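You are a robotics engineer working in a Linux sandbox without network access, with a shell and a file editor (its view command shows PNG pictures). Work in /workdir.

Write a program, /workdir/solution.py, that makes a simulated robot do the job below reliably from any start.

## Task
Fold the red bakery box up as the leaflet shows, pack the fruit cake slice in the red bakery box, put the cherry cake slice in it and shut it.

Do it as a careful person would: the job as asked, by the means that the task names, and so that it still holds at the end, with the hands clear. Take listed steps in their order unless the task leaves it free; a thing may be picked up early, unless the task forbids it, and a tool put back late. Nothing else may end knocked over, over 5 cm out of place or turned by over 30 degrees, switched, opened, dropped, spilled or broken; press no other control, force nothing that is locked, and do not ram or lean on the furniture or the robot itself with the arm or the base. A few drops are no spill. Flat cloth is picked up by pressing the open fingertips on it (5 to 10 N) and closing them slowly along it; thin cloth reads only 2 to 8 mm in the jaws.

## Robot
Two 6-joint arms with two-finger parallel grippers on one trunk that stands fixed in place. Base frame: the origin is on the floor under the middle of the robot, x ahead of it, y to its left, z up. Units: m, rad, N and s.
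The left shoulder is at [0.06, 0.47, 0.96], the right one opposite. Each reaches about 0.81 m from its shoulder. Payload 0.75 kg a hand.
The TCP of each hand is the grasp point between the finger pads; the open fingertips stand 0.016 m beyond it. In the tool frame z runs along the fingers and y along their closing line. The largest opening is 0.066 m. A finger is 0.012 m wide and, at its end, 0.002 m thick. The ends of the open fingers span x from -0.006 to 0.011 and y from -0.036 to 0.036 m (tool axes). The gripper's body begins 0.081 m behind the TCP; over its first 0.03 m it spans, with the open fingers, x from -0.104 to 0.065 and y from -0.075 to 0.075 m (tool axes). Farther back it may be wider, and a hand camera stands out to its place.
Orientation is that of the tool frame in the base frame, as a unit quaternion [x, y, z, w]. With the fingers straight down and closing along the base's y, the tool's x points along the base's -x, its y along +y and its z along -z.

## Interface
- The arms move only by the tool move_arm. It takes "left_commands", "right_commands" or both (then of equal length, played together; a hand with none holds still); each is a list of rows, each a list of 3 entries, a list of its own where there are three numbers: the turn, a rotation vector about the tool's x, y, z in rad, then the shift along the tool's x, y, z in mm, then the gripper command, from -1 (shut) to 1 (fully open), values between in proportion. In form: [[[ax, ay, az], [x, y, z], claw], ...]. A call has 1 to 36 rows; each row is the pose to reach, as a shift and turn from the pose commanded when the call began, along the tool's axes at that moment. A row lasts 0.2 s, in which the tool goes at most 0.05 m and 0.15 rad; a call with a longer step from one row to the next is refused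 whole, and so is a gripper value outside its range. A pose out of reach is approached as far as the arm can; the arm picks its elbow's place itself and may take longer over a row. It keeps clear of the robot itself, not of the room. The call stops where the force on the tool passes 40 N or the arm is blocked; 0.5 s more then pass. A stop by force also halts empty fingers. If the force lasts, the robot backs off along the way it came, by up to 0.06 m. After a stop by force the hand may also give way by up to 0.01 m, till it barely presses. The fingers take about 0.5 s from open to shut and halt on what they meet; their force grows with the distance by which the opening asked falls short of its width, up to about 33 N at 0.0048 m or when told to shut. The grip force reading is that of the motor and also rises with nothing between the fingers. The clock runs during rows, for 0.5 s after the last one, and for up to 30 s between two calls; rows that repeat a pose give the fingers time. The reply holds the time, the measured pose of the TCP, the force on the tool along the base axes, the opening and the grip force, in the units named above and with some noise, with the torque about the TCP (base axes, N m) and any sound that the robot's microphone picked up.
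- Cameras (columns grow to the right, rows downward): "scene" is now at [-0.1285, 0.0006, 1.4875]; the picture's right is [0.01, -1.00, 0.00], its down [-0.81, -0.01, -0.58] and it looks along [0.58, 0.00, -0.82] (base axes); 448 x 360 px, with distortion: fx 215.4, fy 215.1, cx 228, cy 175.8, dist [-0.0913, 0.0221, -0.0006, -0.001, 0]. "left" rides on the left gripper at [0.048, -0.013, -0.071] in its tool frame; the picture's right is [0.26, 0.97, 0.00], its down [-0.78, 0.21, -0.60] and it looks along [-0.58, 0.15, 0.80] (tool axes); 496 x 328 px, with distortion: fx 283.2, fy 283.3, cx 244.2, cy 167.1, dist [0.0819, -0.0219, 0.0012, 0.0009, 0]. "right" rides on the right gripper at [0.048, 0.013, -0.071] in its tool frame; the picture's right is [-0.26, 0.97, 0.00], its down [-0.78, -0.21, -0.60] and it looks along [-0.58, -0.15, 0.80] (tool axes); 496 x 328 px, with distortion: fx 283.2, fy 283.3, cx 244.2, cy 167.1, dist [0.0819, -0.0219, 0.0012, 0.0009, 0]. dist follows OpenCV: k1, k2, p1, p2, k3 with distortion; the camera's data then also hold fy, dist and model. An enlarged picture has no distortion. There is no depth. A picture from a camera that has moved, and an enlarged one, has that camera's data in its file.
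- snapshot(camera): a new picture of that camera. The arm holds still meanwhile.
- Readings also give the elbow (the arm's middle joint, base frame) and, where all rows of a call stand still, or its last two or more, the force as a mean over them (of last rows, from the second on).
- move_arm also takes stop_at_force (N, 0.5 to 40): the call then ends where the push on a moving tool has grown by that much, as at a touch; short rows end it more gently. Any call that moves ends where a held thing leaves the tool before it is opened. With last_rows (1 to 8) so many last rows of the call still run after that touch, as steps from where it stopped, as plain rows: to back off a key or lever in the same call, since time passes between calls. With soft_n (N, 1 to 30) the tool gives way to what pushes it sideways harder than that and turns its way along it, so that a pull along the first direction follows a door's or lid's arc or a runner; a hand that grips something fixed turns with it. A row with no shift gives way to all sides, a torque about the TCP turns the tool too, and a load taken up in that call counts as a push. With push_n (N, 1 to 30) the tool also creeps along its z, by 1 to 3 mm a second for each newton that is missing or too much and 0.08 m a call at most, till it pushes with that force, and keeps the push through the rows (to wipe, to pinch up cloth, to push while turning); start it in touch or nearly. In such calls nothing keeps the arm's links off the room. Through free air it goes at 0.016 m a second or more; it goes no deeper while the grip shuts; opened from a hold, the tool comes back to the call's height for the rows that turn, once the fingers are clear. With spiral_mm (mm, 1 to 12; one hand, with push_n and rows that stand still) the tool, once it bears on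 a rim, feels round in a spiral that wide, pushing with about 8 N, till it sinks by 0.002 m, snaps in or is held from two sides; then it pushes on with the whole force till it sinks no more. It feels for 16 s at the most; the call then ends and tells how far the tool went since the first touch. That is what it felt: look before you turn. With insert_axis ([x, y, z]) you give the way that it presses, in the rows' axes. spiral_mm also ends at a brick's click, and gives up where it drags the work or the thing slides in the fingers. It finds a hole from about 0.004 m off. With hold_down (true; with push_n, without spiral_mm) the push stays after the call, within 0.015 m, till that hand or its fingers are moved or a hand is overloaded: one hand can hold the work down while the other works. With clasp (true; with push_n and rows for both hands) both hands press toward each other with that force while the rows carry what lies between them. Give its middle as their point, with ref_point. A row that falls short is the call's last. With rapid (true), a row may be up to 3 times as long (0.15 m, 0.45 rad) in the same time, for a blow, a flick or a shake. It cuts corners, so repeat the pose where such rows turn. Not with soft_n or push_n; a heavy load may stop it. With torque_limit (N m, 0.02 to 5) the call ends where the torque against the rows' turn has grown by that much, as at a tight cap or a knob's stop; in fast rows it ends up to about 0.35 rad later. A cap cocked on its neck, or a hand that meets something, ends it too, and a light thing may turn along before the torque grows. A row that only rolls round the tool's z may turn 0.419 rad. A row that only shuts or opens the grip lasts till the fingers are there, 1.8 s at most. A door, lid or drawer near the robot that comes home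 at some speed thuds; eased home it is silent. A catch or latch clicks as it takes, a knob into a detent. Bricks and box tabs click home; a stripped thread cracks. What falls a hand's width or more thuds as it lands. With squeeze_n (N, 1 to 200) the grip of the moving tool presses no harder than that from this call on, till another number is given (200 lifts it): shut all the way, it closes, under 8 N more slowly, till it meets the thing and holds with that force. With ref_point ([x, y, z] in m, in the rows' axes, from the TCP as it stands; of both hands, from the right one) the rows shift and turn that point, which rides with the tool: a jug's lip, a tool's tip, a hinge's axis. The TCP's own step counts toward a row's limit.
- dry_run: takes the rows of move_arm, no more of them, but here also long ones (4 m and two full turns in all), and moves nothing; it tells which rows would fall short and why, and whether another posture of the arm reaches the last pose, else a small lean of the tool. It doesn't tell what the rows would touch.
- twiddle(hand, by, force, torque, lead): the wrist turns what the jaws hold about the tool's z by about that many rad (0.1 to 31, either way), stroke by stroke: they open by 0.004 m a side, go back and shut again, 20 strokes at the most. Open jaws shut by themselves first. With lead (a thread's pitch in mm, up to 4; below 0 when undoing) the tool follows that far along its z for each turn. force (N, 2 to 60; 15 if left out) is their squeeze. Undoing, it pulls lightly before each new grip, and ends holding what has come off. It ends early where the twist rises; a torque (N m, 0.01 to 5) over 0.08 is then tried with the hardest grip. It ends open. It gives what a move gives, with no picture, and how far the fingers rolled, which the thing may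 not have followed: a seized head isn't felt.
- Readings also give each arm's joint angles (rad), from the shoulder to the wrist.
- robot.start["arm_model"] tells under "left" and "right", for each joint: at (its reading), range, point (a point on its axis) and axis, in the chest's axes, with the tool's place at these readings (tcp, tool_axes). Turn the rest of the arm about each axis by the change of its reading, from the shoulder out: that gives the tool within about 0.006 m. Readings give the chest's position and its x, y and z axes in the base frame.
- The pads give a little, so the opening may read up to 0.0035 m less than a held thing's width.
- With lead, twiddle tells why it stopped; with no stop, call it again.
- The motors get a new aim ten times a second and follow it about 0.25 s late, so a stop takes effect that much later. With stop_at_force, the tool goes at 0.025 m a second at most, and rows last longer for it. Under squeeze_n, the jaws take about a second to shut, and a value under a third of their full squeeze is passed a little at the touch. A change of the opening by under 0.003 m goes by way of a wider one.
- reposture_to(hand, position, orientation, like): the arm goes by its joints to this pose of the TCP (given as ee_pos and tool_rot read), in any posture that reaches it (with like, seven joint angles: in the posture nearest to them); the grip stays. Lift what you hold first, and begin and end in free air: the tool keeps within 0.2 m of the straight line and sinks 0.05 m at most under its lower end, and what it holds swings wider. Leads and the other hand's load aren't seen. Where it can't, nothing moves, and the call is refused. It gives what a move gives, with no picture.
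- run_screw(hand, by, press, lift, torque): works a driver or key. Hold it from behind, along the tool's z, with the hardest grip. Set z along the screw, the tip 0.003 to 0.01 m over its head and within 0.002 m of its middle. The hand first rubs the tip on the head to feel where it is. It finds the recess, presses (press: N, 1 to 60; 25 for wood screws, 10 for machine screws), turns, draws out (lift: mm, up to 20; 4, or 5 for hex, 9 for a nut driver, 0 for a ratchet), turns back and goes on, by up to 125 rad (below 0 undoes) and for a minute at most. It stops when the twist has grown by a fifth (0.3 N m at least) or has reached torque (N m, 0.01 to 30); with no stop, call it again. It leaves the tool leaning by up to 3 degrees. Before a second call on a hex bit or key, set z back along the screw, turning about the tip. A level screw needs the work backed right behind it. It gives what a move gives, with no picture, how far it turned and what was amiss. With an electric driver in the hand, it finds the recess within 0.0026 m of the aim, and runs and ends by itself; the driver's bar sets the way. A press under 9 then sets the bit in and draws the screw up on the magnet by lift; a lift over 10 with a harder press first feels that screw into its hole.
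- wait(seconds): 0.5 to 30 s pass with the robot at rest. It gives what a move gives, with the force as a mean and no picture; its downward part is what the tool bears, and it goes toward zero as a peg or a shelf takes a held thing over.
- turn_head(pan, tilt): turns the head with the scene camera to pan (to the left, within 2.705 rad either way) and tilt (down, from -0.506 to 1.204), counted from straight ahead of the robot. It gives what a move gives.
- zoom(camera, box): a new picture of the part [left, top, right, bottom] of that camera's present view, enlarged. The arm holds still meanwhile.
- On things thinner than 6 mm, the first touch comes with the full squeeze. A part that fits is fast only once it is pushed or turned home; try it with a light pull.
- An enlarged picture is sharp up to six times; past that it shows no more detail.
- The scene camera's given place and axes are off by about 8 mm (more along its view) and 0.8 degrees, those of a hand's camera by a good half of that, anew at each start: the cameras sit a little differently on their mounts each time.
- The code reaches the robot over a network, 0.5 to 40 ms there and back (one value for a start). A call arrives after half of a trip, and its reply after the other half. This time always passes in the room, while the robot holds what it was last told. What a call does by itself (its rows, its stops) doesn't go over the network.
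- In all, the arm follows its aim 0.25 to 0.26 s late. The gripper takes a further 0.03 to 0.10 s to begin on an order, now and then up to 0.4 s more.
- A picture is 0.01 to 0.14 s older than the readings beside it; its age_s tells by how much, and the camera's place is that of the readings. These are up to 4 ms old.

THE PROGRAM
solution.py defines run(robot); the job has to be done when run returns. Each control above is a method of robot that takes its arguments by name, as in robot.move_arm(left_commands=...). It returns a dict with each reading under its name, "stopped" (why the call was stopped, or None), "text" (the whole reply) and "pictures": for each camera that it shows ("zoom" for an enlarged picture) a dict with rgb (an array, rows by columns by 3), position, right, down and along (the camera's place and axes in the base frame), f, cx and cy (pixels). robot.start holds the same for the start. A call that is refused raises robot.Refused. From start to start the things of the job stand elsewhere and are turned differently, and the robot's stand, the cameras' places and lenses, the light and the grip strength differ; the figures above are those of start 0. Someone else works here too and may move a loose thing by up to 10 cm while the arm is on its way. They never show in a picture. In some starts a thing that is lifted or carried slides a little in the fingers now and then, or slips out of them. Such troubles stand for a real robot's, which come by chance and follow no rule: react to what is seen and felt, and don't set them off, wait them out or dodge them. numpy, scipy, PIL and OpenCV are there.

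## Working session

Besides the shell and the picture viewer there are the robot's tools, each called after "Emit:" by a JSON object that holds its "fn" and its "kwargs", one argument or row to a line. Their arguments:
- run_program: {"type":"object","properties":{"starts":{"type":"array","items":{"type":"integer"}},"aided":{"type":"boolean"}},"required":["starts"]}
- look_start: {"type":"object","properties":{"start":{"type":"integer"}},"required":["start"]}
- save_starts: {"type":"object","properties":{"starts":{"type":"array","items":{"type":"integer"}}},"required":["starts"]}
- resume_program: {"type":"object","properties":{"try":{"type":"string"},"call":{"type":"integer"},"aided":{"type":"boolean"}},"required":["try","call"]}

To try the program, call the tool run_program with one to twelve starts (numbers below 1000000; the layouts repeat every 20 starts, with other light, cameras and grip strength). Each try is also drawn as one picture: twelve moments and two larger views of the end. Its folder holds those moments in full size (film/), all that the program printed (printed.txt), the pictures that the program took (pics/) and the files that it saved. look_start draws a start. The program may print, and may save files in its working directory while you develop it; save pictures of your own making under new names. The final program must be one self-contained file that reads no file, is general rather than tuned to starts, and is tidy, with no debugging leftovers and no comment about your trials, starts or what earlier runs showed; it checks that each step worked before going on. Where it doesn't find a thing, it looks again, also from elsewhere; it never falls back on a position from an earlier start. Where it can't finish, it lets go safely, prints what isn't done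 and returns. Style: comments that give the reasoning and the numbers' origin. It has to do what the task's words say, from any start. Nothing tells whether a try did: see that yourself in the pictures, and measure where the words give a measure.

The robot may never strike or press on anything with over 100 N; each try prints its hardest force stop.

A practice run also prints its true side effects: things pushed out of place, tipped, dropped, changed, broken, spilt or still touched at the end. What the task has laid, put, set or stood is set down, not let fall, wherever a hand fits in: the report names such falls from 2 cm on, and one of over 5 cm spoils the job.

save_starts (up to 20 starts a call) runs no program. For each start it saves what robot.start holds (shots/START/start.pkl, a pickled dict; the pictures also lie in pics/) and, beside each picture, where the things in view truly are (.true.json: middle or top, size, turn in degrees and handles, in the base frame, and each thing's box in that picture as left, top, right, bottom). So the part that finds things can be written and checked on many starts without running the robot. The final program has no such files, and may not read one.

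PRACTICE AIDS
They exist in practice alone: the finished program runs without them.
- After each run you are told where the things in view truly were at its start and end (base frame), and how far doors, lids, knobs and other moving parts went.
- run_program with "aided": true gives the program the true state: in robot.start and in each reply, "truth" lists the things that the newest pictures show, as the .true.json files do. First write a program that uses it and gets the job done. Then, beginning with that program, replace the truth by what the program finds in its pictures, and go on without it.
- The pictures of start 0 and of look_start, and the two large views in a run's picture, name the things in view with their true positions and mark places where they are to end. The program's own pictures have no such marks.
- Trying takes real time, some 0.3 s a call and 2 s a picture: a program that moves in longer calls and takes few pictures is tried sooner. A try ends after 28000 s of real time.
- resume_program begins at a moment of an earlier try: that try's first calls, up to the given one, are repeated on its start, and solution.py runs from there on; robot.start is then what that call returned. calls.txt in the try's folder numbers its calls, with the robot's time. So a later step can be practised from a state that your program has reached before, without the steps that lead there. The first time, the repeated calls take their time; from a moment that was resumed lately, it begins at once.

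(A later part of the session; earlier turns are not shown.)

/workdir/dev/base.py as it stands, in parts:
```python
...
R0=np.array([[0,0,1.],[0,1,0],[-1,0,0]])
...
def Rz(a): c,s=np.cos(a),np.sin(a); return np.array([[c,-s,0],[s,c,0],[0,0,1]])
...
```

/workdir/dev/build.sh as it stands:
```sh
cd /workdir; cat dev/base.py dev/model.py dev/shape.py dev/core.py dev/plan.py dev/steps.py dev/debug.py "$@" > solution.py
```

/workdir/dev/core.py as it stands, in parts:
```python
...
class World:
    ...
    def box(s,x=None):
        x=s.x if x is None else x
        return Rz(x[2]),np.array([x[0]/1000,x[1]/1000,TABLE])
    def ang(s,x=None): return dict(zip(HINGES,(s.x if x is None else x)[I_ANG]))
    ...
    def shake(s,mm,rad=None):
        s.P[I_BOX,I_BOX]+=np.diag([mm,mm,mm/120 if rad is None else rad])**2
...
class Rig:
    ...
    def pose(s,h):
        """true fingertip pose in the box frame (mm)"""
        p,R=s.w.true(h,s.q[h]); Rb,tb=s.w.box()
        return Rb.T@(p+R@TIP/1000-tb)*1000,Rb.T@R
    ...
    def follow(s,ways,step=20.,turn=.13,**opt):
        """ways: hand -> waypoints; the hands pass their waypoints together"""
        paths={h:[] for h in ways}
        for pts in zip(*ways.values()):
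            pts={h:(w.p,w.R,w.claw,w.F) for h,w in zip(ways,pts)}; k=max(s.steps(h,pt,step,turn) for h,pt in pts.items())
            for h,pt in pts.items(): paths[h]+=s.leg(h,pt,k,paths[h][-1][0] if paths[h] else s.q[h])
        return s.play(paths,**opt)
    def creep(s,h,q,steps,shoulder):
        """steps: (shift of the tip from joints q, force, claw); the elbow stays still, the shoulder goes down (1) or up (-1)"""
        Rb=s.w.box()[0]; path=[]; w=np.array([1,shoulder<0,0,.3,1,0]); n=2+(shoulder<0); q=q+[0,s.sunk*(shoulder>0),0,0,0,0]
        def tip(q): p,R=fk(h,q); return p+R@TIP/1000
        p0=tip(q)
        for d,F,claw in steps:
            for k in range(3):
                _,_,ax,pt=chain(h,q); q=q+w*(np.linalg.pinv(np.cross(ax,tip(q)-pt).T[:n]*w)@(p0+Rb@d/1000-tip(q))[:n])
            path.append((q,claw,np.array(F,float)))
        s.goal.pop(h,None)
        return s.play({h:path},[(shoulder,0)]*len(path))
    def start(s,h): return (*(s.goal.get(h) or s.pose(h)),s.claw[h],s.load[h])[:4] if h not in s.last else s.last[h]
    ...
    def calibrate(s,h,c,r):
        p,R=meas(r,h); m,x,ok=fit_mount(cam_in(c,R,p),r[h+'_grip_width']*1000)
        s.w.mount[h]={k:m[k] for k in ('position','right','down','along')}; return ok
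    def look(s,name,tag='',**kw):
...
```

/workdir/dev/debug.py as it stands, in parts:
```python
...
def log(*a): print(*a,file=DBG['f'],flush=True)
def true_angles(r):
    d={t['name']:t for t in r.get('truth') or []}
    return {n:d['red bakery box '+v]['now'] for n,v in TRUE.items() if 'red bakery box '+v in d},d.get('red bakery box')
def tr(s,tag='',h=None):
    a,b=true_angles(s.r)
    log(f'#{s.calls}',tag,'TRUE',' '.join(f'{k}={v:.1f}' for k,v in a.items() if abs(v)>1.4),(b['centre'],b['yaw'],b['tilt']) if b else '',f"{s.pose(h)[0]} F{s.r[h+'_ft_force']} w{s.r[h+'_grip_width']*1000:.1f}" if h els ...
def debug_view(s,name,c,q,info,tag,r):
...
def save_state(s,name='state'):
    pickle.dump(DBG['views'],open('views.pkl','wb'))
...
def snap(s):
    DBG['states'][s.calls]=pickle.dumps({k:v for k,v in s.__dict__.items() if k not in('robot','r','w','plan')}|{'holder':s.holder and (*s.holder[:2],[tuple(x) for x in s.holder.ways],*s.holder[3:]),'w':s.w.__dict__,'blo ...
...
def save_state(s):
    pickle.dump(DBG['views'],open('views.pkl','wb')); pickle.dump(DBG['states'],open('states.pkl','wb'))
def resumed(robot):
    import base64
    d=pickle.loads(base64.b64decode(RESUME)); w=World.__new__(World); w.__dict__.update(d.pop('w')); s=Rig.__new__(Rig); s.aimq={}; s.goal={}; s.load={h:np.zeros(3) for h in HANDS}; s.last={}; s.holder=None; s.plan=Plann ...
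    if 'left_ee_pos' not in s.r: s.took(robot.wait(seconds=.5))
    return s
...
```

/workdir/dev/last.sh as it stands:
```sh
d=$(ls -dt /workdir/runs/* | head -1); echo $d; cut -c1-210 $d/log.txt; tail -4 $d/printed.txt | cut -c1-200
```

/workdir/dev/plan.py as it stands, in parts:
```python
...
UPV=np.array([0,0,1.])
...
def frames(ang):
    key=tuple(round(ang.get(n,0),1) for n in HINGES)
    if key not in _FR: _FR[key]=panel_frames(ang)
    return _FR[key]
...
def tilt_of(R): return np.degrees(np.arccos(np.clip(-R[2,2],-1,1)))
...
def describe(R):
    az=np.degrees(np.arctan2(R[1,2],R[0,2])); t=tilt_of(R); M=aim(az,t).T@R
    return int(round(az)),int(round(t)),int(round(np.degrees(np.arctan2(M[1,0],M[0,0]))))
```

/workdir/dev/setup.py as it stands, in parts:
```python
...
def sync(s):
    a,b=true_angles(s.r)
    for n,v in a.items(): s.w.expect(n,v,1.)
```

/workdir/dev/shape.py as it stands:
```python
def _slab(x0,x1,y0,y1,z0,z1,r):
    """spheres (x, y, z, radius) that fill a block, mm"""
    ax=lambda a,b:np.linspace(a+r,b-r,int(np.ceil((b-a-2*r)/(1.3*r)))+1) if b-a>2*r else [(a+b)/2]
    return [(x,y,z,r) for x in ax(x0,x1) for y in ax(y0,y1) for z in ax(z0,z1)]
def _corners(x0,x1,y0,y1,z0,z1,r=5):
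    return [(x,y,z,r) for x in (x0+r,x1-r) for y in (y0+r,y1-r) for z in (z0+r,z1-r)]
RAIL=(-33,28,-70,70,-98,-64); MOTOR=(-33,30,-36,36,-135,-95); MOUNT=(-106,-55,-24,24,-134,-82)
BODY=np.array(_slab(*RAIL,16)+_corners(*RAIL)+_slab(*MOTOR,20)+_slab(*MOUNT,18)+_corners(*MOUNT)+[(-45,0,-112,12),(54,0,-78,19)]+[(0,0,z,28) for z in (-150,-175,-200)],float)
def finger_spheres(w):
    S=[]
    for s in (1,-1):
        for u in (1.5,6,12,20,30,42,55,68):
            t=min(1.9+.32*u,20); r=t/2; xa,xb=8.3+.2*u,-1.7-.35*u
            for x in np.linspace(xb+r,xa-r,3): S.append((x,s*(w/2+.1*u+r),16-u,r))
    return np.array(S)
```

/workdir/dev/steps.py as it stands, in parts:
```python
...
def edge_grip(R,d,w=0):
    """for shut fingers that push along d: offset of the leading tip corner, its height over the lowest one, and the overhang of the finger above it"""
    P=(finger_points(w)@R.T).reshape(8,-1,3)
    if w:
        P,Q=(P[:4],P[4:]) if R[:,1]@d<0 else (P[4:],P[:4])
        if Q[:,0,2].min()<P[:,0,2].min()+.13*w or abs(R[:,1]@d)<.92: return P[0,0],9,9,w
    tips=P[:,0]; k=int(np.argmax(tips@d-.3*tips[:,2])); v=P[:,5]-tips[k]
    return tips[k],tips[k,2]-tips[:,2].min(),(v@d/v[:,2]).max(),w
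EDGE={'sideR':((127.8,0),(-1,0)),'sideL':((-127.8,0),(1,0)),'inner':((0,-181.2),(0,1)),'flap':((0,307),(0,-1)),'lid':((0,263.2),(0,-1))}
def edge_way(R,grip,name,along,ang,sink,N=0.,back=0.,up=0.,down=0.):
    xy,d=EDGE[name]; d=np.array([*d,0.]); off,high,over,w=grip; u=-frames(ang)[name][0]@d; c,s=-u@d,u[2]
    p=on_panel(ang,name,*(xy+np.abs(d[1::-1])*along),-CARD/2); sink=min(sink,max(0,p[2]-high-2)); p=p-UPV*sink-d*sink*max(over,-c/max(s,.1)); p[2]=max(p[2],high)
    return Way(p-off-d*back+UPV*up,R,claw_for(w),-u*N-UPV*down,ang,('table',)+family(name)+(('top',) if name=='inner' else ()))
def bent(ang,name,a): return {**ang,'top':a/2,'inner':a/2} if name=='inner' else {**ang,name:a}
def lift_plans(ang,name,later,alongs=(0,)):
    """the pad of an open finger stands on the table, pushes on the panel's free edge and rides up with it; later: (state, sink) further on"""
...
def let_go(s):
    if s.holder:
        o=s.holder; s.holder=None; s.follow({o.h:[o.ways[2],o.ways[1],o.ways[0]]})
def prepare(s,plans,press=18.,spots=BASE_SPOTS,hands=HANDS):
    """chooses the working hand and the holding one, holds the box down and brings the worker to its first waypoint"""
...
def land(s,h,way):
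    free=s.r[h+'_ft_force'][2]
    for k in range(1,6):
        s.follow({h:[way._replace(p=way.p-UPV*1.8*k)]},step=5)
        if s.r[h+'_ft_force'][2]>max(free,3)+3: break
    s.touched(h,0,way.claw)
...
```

Emit:
{"fn": "resume_program", "kwargs": {
  "try": "030_start0",
  "call": 16,
  "aided": true
}}

```text
start 0: the program ran to its end; ended at 109 s after 62 calls; force stops 0; side effects: sb box is still touched; picture: runs/039_start0/film.png
truly, at the start (base frame, m): red bakery box middle [0.351, 0.151, 0.741], turned 32.0 degrees; fruit cake slice middle [0.536, -0.107, 0.76], turned -56.0 degrees; red bakery box inside top [0.35, 0.153, 0.743], turned 32.0 degrees; cherry cake slice middle [0.613, -0.061, 0.76], turned -63.0 degrees; red bakery box back wall middle [0.298, 0.236, 0.741], turned to -0.0 degrees (shut 90.0, open 0.0); red bakery box left side middle [0.264, 0.097, 0.741], turned to -0.0 degrees (shut 90.0, open 0.0); red bakery box left back ear middle [0.212, 0.182, 0.741], turned to 0.0 degrees (shut 90.0, open 0.0); red bakery box front wall middle [0.404, 0.067, 0.741], turned to -0.0 degrees (shut 90.0, open 0.0); red bakery box right side middle [0.438, 0.205, 0.741], turned to -0.0 degrees (shut 90.0, open 0.0); red bakery box right back ear middle [0.385, 0.29, 0.741], turned to 0.0 degrees (shut 90.0, open 0.0); red bakery box left front ear middle [0.317, 0.013, 0.741], turned to -0.0 degrees (shut 90.0, open 0.0); red bakery box wall top middle [0.419, 0.042, 0.741], turned to -0.0 degrees (shut 90.0, open 0.0); red bakery box lid middle [0.248, 0.316, 0.741], turned to 0.0 degrees (shut 90.0, open 0.0); red bakery box right front ear middle [0.49, 0.12, 0.741], turned to -0.0 degrees (shut 90.0, open 0.0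); red bakery box inner wall middle [0.434, 0.018, 0.741], turned to 0.0 degrees (shut 90.0, open 0.0); red bakery box right lid wing middle [0.324, 0.367, 0.741], turned to 0.0 degrees (shut 90.0, open 0.0)
truly, at the end (base frame, m): red bakery box middle [0.389, 0.138, 0.741], turned 37.0 degrees; fruit cake slice middle [0.536, -0.107, 0.76], turned -56.0 degrees; red bakery box inside top [0.388, 0.14, 0.743], turned 37.0 degrees; cherry cake slice middle [0.613, -0.061, 0.76], turned -63.0 degrees; red bakery box right side middle [0.47, 0.2, 0.742], turned to 0.2 degrees (shut 90.0, open 0.0); red bakery box left side middle [0.308, 0.076, 0.742], turned to 0.7 degrees (shut 90.0, open 0.0); red bakery box left front ear middle [0.369, -0.003, 0.742], turned to 0.0 degrees (shut 90.0, open 0.0); red bakery box right back ear middle [0.41, 0.279, 0.742], turned to 0.1 degrees (shut 90.0, open 0.0); red bakery box right front ear middle [0.531, 0.121, 0.742], turned to 0.0 degrees (shut 90.0, open 0.0); red bakery box back wall middle [0.328, 0.218, 0.741], turned to 0.1 degrees (shut 90.0, open 0.0); red bakery box front wall middle [0.45, 0.059, 0.742], turned to 0.0 degrees (shut 90.0, open 0.0); red bakery box wall top middle [0.467, 0.036, 0.742], turned to -0.0 degrees (shut 90.0, open 0.0); red bakery box left back ear middle [0.248, 0.155, 0.742], turned to 0.1 degrees (shut 90.0, open 0.0); red bakery box inner wall middle [0.484, 0.014, 0.742], turned to -0.0 degrees (shut 90.0, open 0.0); red bakery box right lid wing middle [0.342, 0.351, 0.742], turned to 0.3 degrees (shut 90.0, open 0.0); red bakery box lid middle [0.271, 0.293, 0.742], turned to -0.1 degrees (shut 90.0, open 0.0)
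truly, parts that move: red bakery box back wall turns from 90 (shut) to 0 (open) degrees: -0 at the start, -0 to 0.1 on the way, 0.1 at the end; red bakery box left side turns from 90 (shut) to 0 (open) degrees: -0 at the start, -0 to 6.7 on the way, 0.7 at the end; red bakery box left back ear turns from 90 (shut) to 0 (open) degrees: 0 at the start, 0 to 0.1 on the way, 0.1 at the end; red bakery box front wall turns from 90 (shut) to 0 (open) degrees: -0 at the start, -0 to -0 on the way, 0 at the end; red bakery box right side turns from 90 (shut) to 0 (open) degrees: -0 at the start, -0 to 0.2 on the way, 0.2 at the end; red bakery box right back ear turns from 90 (shut) to 0 (open) degrees: 0 at the start, 0 to 0.1 on the way, 0.1 at the end; red bakery box left front ear turns from 90 (shut) to 0 (open) degrees: -0 at the start, -0 to -0 on the way, 0 at the end; red bakery box wall top turns from 90 (shut) to 0 (open) degrees: -0 at the start, -0 to -0 on the way, -0 at the end
```

```bash
cd /workdir; sh dev/last.sh
```

```text
/workdir/runs/039_start0
pair cost 3.6 gap 24 [('right', 2.9, 22, (30, 23, -60)), ('left', 0.6, 70, (180, 12, -150))] 33 60
#21 held 22 TRUE  ([0.38, 0.14, 0.741], 36.0, 0) [55.3  5.2  4.5] F[3.7, -0.7, 28.4] w0.0
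felt left 0.4 sd 2.3
#23 1:2 aim [-110.5  -26.    20.1] TRUE  ([0.38, 0.14, 0.741], 36.0, 0) [-111.9  -25.3   18.9] F[0.9, 3.3, 4.2] w50.1
felt right 1.1 sd 1.0
#25 down [-104.5  -26.    10.1] TRUE  ([0.38, 0.14, 0.741], 36.0, 0) [-109.2  -24.4   10.6] F[-6.5, -15.2, 9.4] w50.5
#26 slid TRUE  ([0.38, 0.14, 0.741], 36.0, 0) [-102.6  -24.6   11.4] F[-11.6, -10.8, 10.9] w51.6
#27 z 2.5 slid 0.6 give 1.3 TRUE sideL=1.9 ([0.381, 0.14, 0.741], 36.0, 0) [-101.8  -25.3   13. ] F[-1.5, 12.1, -10.8] w51.4
#28 z 18.7 slid 7.9 give -0.4 TRUE  ([0.382, 0.14, 0.741], 36.0, 0) [-91.6 -33.   29.2] F[2.3, 4.0, -6.9] w49.7
pair cost 3.6 gap 24 [('right', 2.9, 25, (30, 23, -60)), ('left', 0.6, 70, (180, 12, -150))] 36 60
#35 held 22 TRUE  ([0.382, 0.139, 0.741], 36.0, 0) [57.   4.2  3.9] F[-5.0, 6.3, 27.5] w0.0
felt left -0.1 sd 1.4
#37 1:2 aim [-110.5  -26.    20.1] TRUE  ([0.382, 0.139, 0.741], 36.0, 0) [-110.7  -25.7   20.8] F[-6.4, -12.9, 5.4] w49.7
felt right 1.0 sd 1.0
#40 down [-104.5  -26.    10.1] TRUE  ([0.382, 0.139, 0.741], 36.0, 0) [-106.5  -23.6   10.8] F[-3.6, -8.6, 9.0] w50.0
#41 slid TRUE  ([0.382, 0.139, 0.741], 36.0, 0) [-102.5  -23.5   11.3] F[-11.0, -10.5, 13.4] w51.4
#42 z 2.5 slid -0.2 give 1.7 TRUE sideL=2.9 ([0.383, 0.139, 0.741], 36.0, 0) [-102.6  -23.8   13.2] F[-1.8, 9.1, -10.7] w51.4
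#43 z 19.6 slid 4.7 give 0.5 TRUE  ([0.383, 0.139, 0.741], 36.0, 0) [-94.5 -31.1  30.4] F[1.5, 5.3, -7.0] w50.2
#44 z 31.8 slid 10.0 give 0.5 TRUE  ([0.383, 0.139, 0.741], 36.0, 0) [-82.6 -30.8  42.6] F[3.6, 7.0, -7.1] w50.2
#45 6:11 aim [-32.7 -25.6  29.5] TRUE  ([0.383, 0.139, 0.741], 36.0, 0) [-30.9 -27.7  30.8] F[-10.5, -20.7, 1.7] w29.7
#46 dwelt TRUE  ([0.383, 0.139, 0.741], 36.0, 0) [-29.6 -27.5  30.3] F[-7.6, -13.0, 3.6] w29.7
#47 11:None aim [-83.2 -25.8  85.6] TRUE  ([0.383, 0.139, 0.741], 36.0, 0) [-83.9 -25.7  86.3] F[6.5, 11.8, -5.9] w39.6
pair cost 3.6 gap 24 [('right', 2.9, 27, (30, 23, -60)), ('left', 0.6, 70, (180, 12, -150))] 35 60
#53 held 22 TRUE  ([0.384, 0.138, 0.741], 36.0, 0) [55.7  4.3  4.1] F[6.6, -3.6, 27.1] w0.0
felt left 0.0 sd 1.4
#55 1:2 aim [-110.5  -26.    20.1] TRUE  ([0.384, 0.138, 0.741], 36.0, 0) [-109.8  -23.4   20.8] F[-5.2, -14.4, 4.7] w49.8
felt right 0.9 sd 1.1
#58 down [-104.5  -26.    10.1] TRUE  ([0.384, 0.138, 0.741], 36.0, 0) [-108.1  -22.8   10.6] F[-4.5, -11.4, 8.8] w49.8
#59 slid TRUE  ([0.384, 0.138, 0.741], 36.0, 0) [-102.8  -22.6   11.4] F[-12.3, -13.7, 12.0] w51.5
#60 z 2.3 slid 0.1 give 1.0 TRUE sideL=2.1 ([0.384, 0.139, 0.741], 36.0, 0) [-102.3  -22.9   12.9] F[-4.3, 2.7, -10.8] w50.8
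#61 z 6.8 slid 1.7 give 1.6 TRUE sideL=6.7 ([0.386, 0.139, 0.741], 37.0, 0) [-100.5  -25.2   17.4] F[-2.9, 4.6, -10.7] w51.4
#62 z 29.4 slid 5.9 give -0.2 TRUE  ([0.386, 0.139, 0.741], 37.0, 0) [-88.3 -31.1  39.9] F[4.1, 11.5, -7.3] w49.6
pair cost 3.7 gap 27 [('right', 3.1, 27, (0, 23, 90)), ('left', 0.6, 76, (150, 12, 180))] 31 60
#69 held 22 TRUE  ([0.387, 0.138, 0.741], 37.0, 0) [56.8  2.5  4.5] F[9.7, -5.2, 24.6] w0.0
felt left 0.4 sd 1.6
#71 1:2 aim [-110.8  -35.    20.5] TRUE  ([0.387, 0.138, 0.741], 37.0, 0) [-110.7  -34.4   21.9] F[-4.5, -10.8, 4.8] w49.6
felt right 0.8 sd 1.1
#73 down [-104.8  -35.    10.5] TRUE  ([0.387, 0.138, 0.741], 37.0, 0) [-109.4  -34.6   10.9] F[-6.2, -12.7, 9.0] w50.3
#74 slid TRUE  ([0.387, 0.138, 0.741], 37.0, 0) [-103.3  -33.6   11.6] F[-11.7, -10.8, 12.1] w51.2
#75 z 3.0 slid 0.8 give 1.1 TRUE sideL=2.6 ([0.388, 0.138, 0.741], 37.0, 0) [-102.   -35.6   13.9] F[-3.1, 6.9, -10.1] w50.7
#76 z 20.9 slid 8.4 give -0.1 TRUE  ([0.389, 0.138, 0.741], 37.0, 0) [-90.6 -42.9  31.7] F[3.9, 9.7, -6.6] w49.5
160.72924494743347 109.2
```

```bash
cd /workdir; cat > dev/e2.py <<'E'
def rel(s,h,name,R0,d):
    g=edge_grip(R0,d,max(s.r[h+'_grip_width']*1000,1))
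    A,b=true_angles(s.r); p,R=s.pose(h); Rb,tb=s.w.box(); Rt=Rz(np.radians(b['yaw'])); tip=Rt.T@(Rb@(p+R@R0.T@g[0])+tb*1000-np.r_[np.array(b['centre'][:2])*1000,740])
    Q,t=frames({name:A[name]})[name]; x=Q.T@(tip-t)
    return f"{A[name]:.0f}:{(x-np.r_[EDGE[name][0],0])@d:.1f},{x[1]:.0f},{x[2]+1.5:.1f} w{s.r[h+'_grip_width']*1000:.1f}"
def attempt(s,a,name,N,adv,sq,groups):
    R=a.ways[1].R; d=np.array([*EDGE[name][1],0.]); g=edge_grip(R,d,50); ang=s.w.ang(); h=a.h; cl=a.ways[1].claw
    along=(a.ways[3].p+g[0]-np.r_[EDGE[name][0],0])[:2]@np.abs(d[1::-1]); ang[name]=0
    W=lambda t,**k:edge_way(R,g,name,along,bent(ang,name,t),0,**k)
    A,b=true_angles(s.r); s.w.x[:3]=b['centre'][0]*1000,b['centre'][1]*1000,np.radians(b['yaw']); s.w.P[:3,:]=0; s.w.P[:,:3]=0; s.w.shake(.7,.005)
    s.follow({h:[W(0,back=6,up=10)]}); s.look(h)
    land(s,h,W(0,back=5)); p=s.pose(h)[0]; out=[rel(s,h,name,R,d)]; s.sunk=.004
    gap=(W(0).p-p)@d+adv; q=s.q[h]
    if sq:
        cl=-1; gap=0; s.creep(h,q,[(d*0,d*N*t,-1) for t in (.5,1,1,1,1,1)],1,squeeze_n=sq)
    else: s.creep(h,q,[(d*gap*t,d*N*u,cl) for t,u in ((.4,0),(.8,0),(1,.5),(1,1),(1,1))],1)
    out.append(rel(s,h,name,R,d))
    for zs in groups:
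        s.creep(h,q,[(d*gap+UPV*z,d*N,cl) for z in zs],-1); out.append(rel(s,h,name,R,d))
    log(f'#{s.calls}',name,h,describe(R),'N',N,adv,sq,' | '.join(out))
    s.follow({h:[W(8,back=10),W(0,back=14,up=10)]},squeeze_n=200); s.w.shake(6,.04); sync(s)
def debug_view(s,*a): s.calls+=1; snap(s)
def run(robot):
    s=resumed(robot); t0=time.time()
    try:
          for name,h in (('sideL','right'),):
            plans=[p for p in lift_plans(s.w.ang(),name,[(s.w.ang(),0,50,0)],(0,-30)) if tilt_of(p[1][0].R)<10]
            a=prepare(s,plans,22.,[(0,(30,0))],hands=[h]); r=np.arange
            for N,adv,sq,groups in ((5,4,0,[r(2,11,2),r(12,21,2)]),(5,4,0,[r(2,21,2)]),(3,0,2,[r(2,11,2),r(12,19,2)]),(3,0,4,[r(2,11,2),r(12,19,2)]),(5,4,0,[r(6,22,7)]),(10,5,0,[r(2,21,2)])): attempt(s,a,name,N,adv,sq,groups)
            s.follow({a.h:[a.ways[0]]}); let_go(s)
    except Exception: import traceback; log(traceback.format_exc()[-900:])
    finally: save_state(s); log(time.time()-t0,s.r['time_s'])
E
sed -i 's/def creep(s,h,q,steps,shoulder):/def creep(s,h,q,steps,shoulder,**opt):/; s/\[(shoulder,0)\]\*len(path))/[(shoulder,0)]*len(path),**opt)/' dev/core.py; sh dev/build.sh dev/setup.py dev/resume.py dev/e2.py
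```

```text
(no output)
```

Emit:
{"fn": "resume_program", "kwargs": {
  "try": "030_start0",
  "call": 16,
  "aided": true
}}

```text
start 0: the program ran to its end; ended at 86 s after 51 calls; force stops 0; side effects: none; picture: runs/040_start0/film.png
truly, at the start (base frame, m): red bakery box middle [0.351, 0.151, 0.741], turned 32.0 degrees; fruit cake slice middle [0.536, -0.107, 0.76], turned -56.0 degrees; red bakery box inside top [0.35, 0.153, 0.743], turned 32.0 degrees; cherry cake slice middle [0.613, -0.061, 0.76], turned -63.0 degrees; red bakery box back wall middle [0.298, 0.236, 0.741], turned to -0.0 degrees (shut 90.0, open 0.0); red bakery box left side middle [0.264, 0.097, 0.741], turned to -0.0 degrees (shut 90.0, open 0.0); red bakery box left back ear middle [0.212, 0.182, 0.741], turned to 0.0 degrees (shut 90.0, open 0.0); red bakery box front wall middle [0.404, 0.067, 0.741], turned to -0.0 degrees (shut 90.0, open 0.0); red bakery box right side middle [0.438, 0.205, 0.741], turned to -0.0 degrees (shut 90.0, open 0.0); red bakery box right back ear middle [0.385, 0.29, 0.741], turned to 0.0 degrees (shut 90.0, open 0.0); red bakery box left front ear middle [0.317, 0.013, 0.741], turned to -0.0 degrees (shut 90.0, open 0.0); red bakery box wall top middle [0.419, 0.042, 0.741], turned to -0.0 degrees (shut 90.0, open 0.0); red bakery box lid middle [0.248, 0.316, 0.741], turned to 0.0 degrees (shut 90.0, open 0.0); red bakery box right front ear middle [0.49, 0.12, 0.741], turned to -0.0 degrees (shut 90.0, open 0.0); red bakery box inner wall middle [0.434, 0.018, 0.741], turned to 0.0 degrees (shut 90.0, open 0.0); red bakery box right lid wing middle [0.324, 0.367, 0.741], turned to 0.0 degrees (shut 90.0, open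 0.0)
truly, at the end (base frame, m): red bakery box middle [0.383, 0.141, 0.741], turned 36.0 degrees; fruit cake slice middle [0.536, -0.107, 0.76], turned -56.0 degrees; cherry cake slice middle [0.613, -0.061, 0.76], turned -63.0 degrees; red bakery box left side middle [0.3, 0.081, 0.742], turned to 0.0 degrees (shut 90.0, open 0.0); red bakery box right side middle [0.466, 0.201, 0.742], turned to 0.1 degrees (shut 90.0, open 0.0); red bakery box left front ear middle [0.359, 0.0, 0.742], turned to 0.0 degrees (shut 90.0, open 0.0); red bakery box left back ear middle [0.243, 0.162, 0.742], turned to 0.1 degrees (shut 90.0, open 0.0); red bakery box front wall middle [0.442, 0.06, 0.742], turned to 0.1 degrees (shut 90.0, open 0.0); red bakery box back wall middle [0.325, 0.222, 0.742], turned to 0.0 degrees (shut 90.0, open 0.0); red bakery box right back ear middle [0.408, 0.281, 0.742], turned to 0.1 degrees (shut 90.0, open 0.0); red bakery box right front ear middle [0.525, 0.119, 0.742], turned to 0.0 degrees (shut 90.0, open 0.0); red bakery box lid middle [0.27, 0.298, 0.742], turned to -0.1 degrees (shut 90.0, open 0.0); red bakery box left lid wing middle [0.194, 0.248, 0.742], turned to 0.3 degrees (shut 90.0, open 0.0); red bakery box right lid wing middle [0.342, 0.354, 0.742], turned to 0.3 degrees (shut 90.0, open 0.0); red bakery box lid flap middle [0.217, 0.371, 0.741], turned to 0.0 degrees (shut 90.0, open 0.0); serving board middle [0.574, -0.084, 0.745], turned -59.0 degrees
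truly, parts that move: red bakery box back wall turns from 90 (shut) to 0 (open) degrees: -0 at the start, -0 to 0.1 on the way, 0 at the end; red bakery box left side turns from 90 (shut) to 0 (open) degrees: -0 at the start, -0 to 14.3 on the way, 0 at the end; red bakery box left back ear turns from 90 (shut) to 0 (open) degrees: 0 at the start, 0 to 0.1 on the way, 0.1 at the end; red bakery box front wall turns from 90 (shut) to 0 (open) degrees: -0 at the start, -0 to 0.1 on the way, 0.1 at the end; red bakery box right side turns from 90 (shut) to 0 (open) degrees: -0 at the start, -0 to 0.1 on the way, 0.1 at the end; red bakery box right back ear turns from 90 (shut) to 0 (open) degrees: 0 at the start, 0 to 0.1 on the way, 0.1 at the end; red bakery box left front ear turns from 90 (shut) to 0 (open) degrees: -0 at the start, -0 to -0 on the way, 0 at the end; red bakery box wall top turns from 90 (shut) to 0 (open) degrees: -0 at the start, -0 to -0 on the way, -0 at the end
```

```bash
cd /workdir; sh dev/last.sh
```

```text
/workdir/runs/040_start0
pair cost 2.2 gap 27 [('right', 2.0, 17, (0, 9, 105)), ('left', 0.3, 78, (0, 0, 30))] 21 60
#22 held 22 TRUE  ([0.38, 0.14, 0.741], 36.0, 0) [29.1  4.3  4.2] F[-2.4, 2.3, 28.1] w0.0
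felt left 1.2 sd 2.4
felt right 0.5 sd 1.4
#30 sideL right (0, 9, 105) N 5 4 0 0:-3.1,-0,0.8 w50.2 | 0:1.0,-1,1.1 w51.5 | 5:0.7,-1,0.9 w50.9 | 1:10.6,-9,20.8 w49.9
felt right 0.2 sd 1.2
#36 sideL right (0, 9, 105) N 5 4 0 1:-5.2,1,0.1 w49.9 | 1:0.3,0,0.3 w51.8 | 0:10.6,-6,22.9 w50.0
felt right 0.0 sd 1.1
#43 sideL right (0, 9, 105) N 3 0 2 0:-5.1,-1,0.7 w50.3 | 0:-0.1,-3,0.7 w42.1 | 1:10.4,-9,13.6 w28.8 | 1:24.6,-12,25.4 w0.1
felt right 0.1 sd 1.1
#51 sideL right (0, 9, 105) N 3 0 4 1:-3.1,1,-0.2 w50.0 | 1:0.5,1,-0.2 w41.5 | 1:15.4,-7,16.9 w20.4 | 1:24.4,-10,24.5 w0.0
felt right -0.0 sd 1.1
#58 sideL right (0, 9, 105) N 5 4 0 1:-3.1,2,-0.4 w50.5 | 1:0.6,1,-0.2 w51.5 | 14:1.0,0,-0.1 w51.2
felt right 0.2 sd 1.1
#64 sideL right (0, 9, 105) N 10 5 0 0:-4.5,1,0.7 w50.2 | 0:1.1,-0,0.6 w52.6 | 0:16.8,-15,24.0 w50.2
125.92129015922546 85.7
```

```bash
cd /workdir; ls; ls dev; wc -l dev/*.py; cat dev/build.sh dev/last.sh dev/off.py | cut -c1-200
```

```text
dev
pics
runs
shots
solution.py
start0
base.py
build.sh
core.py
debug.py
e1.py
e2.py
last.sh
model.py
mont.py
off.py
plan.py
res.py
resume.py
setup.py
shape.py
steps.py
sysid.py
    49 dev/base.py
   219 dev/core.py
    34 dev/debug.py
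    17 dev/e1.py
    32 dev/e2.py
   152 dev/model.py
    10 dev/mont.py
     3 dev/off.py
   133 dev/plan.py
     4 dev/res.py
     1 dev/resume.py
    26 dev/setup.py
    15 dev/shape.py
   167 dev/steps.py
    18 dev/sysid.py
   880 total
cd /workdir; cat dev/base.py dev/model.py dev/shape.py dev/core.py dev/plan.py dev/steps.py dev/debug.py "$@" > solution.py
d=$(ls -dt /workdir/runs/* | head -1); echo $d; cut -c1-210 $d/log.txt; tail -4 $d/printed.txt | cut -c1-200
import os; os.chdir('/tmp')
exec(''.join(open('/workdir/dev/%s.py'%n).read() for n in ('base','model','shape','core','plan','steps')))
def log(*a): print(*a)
```

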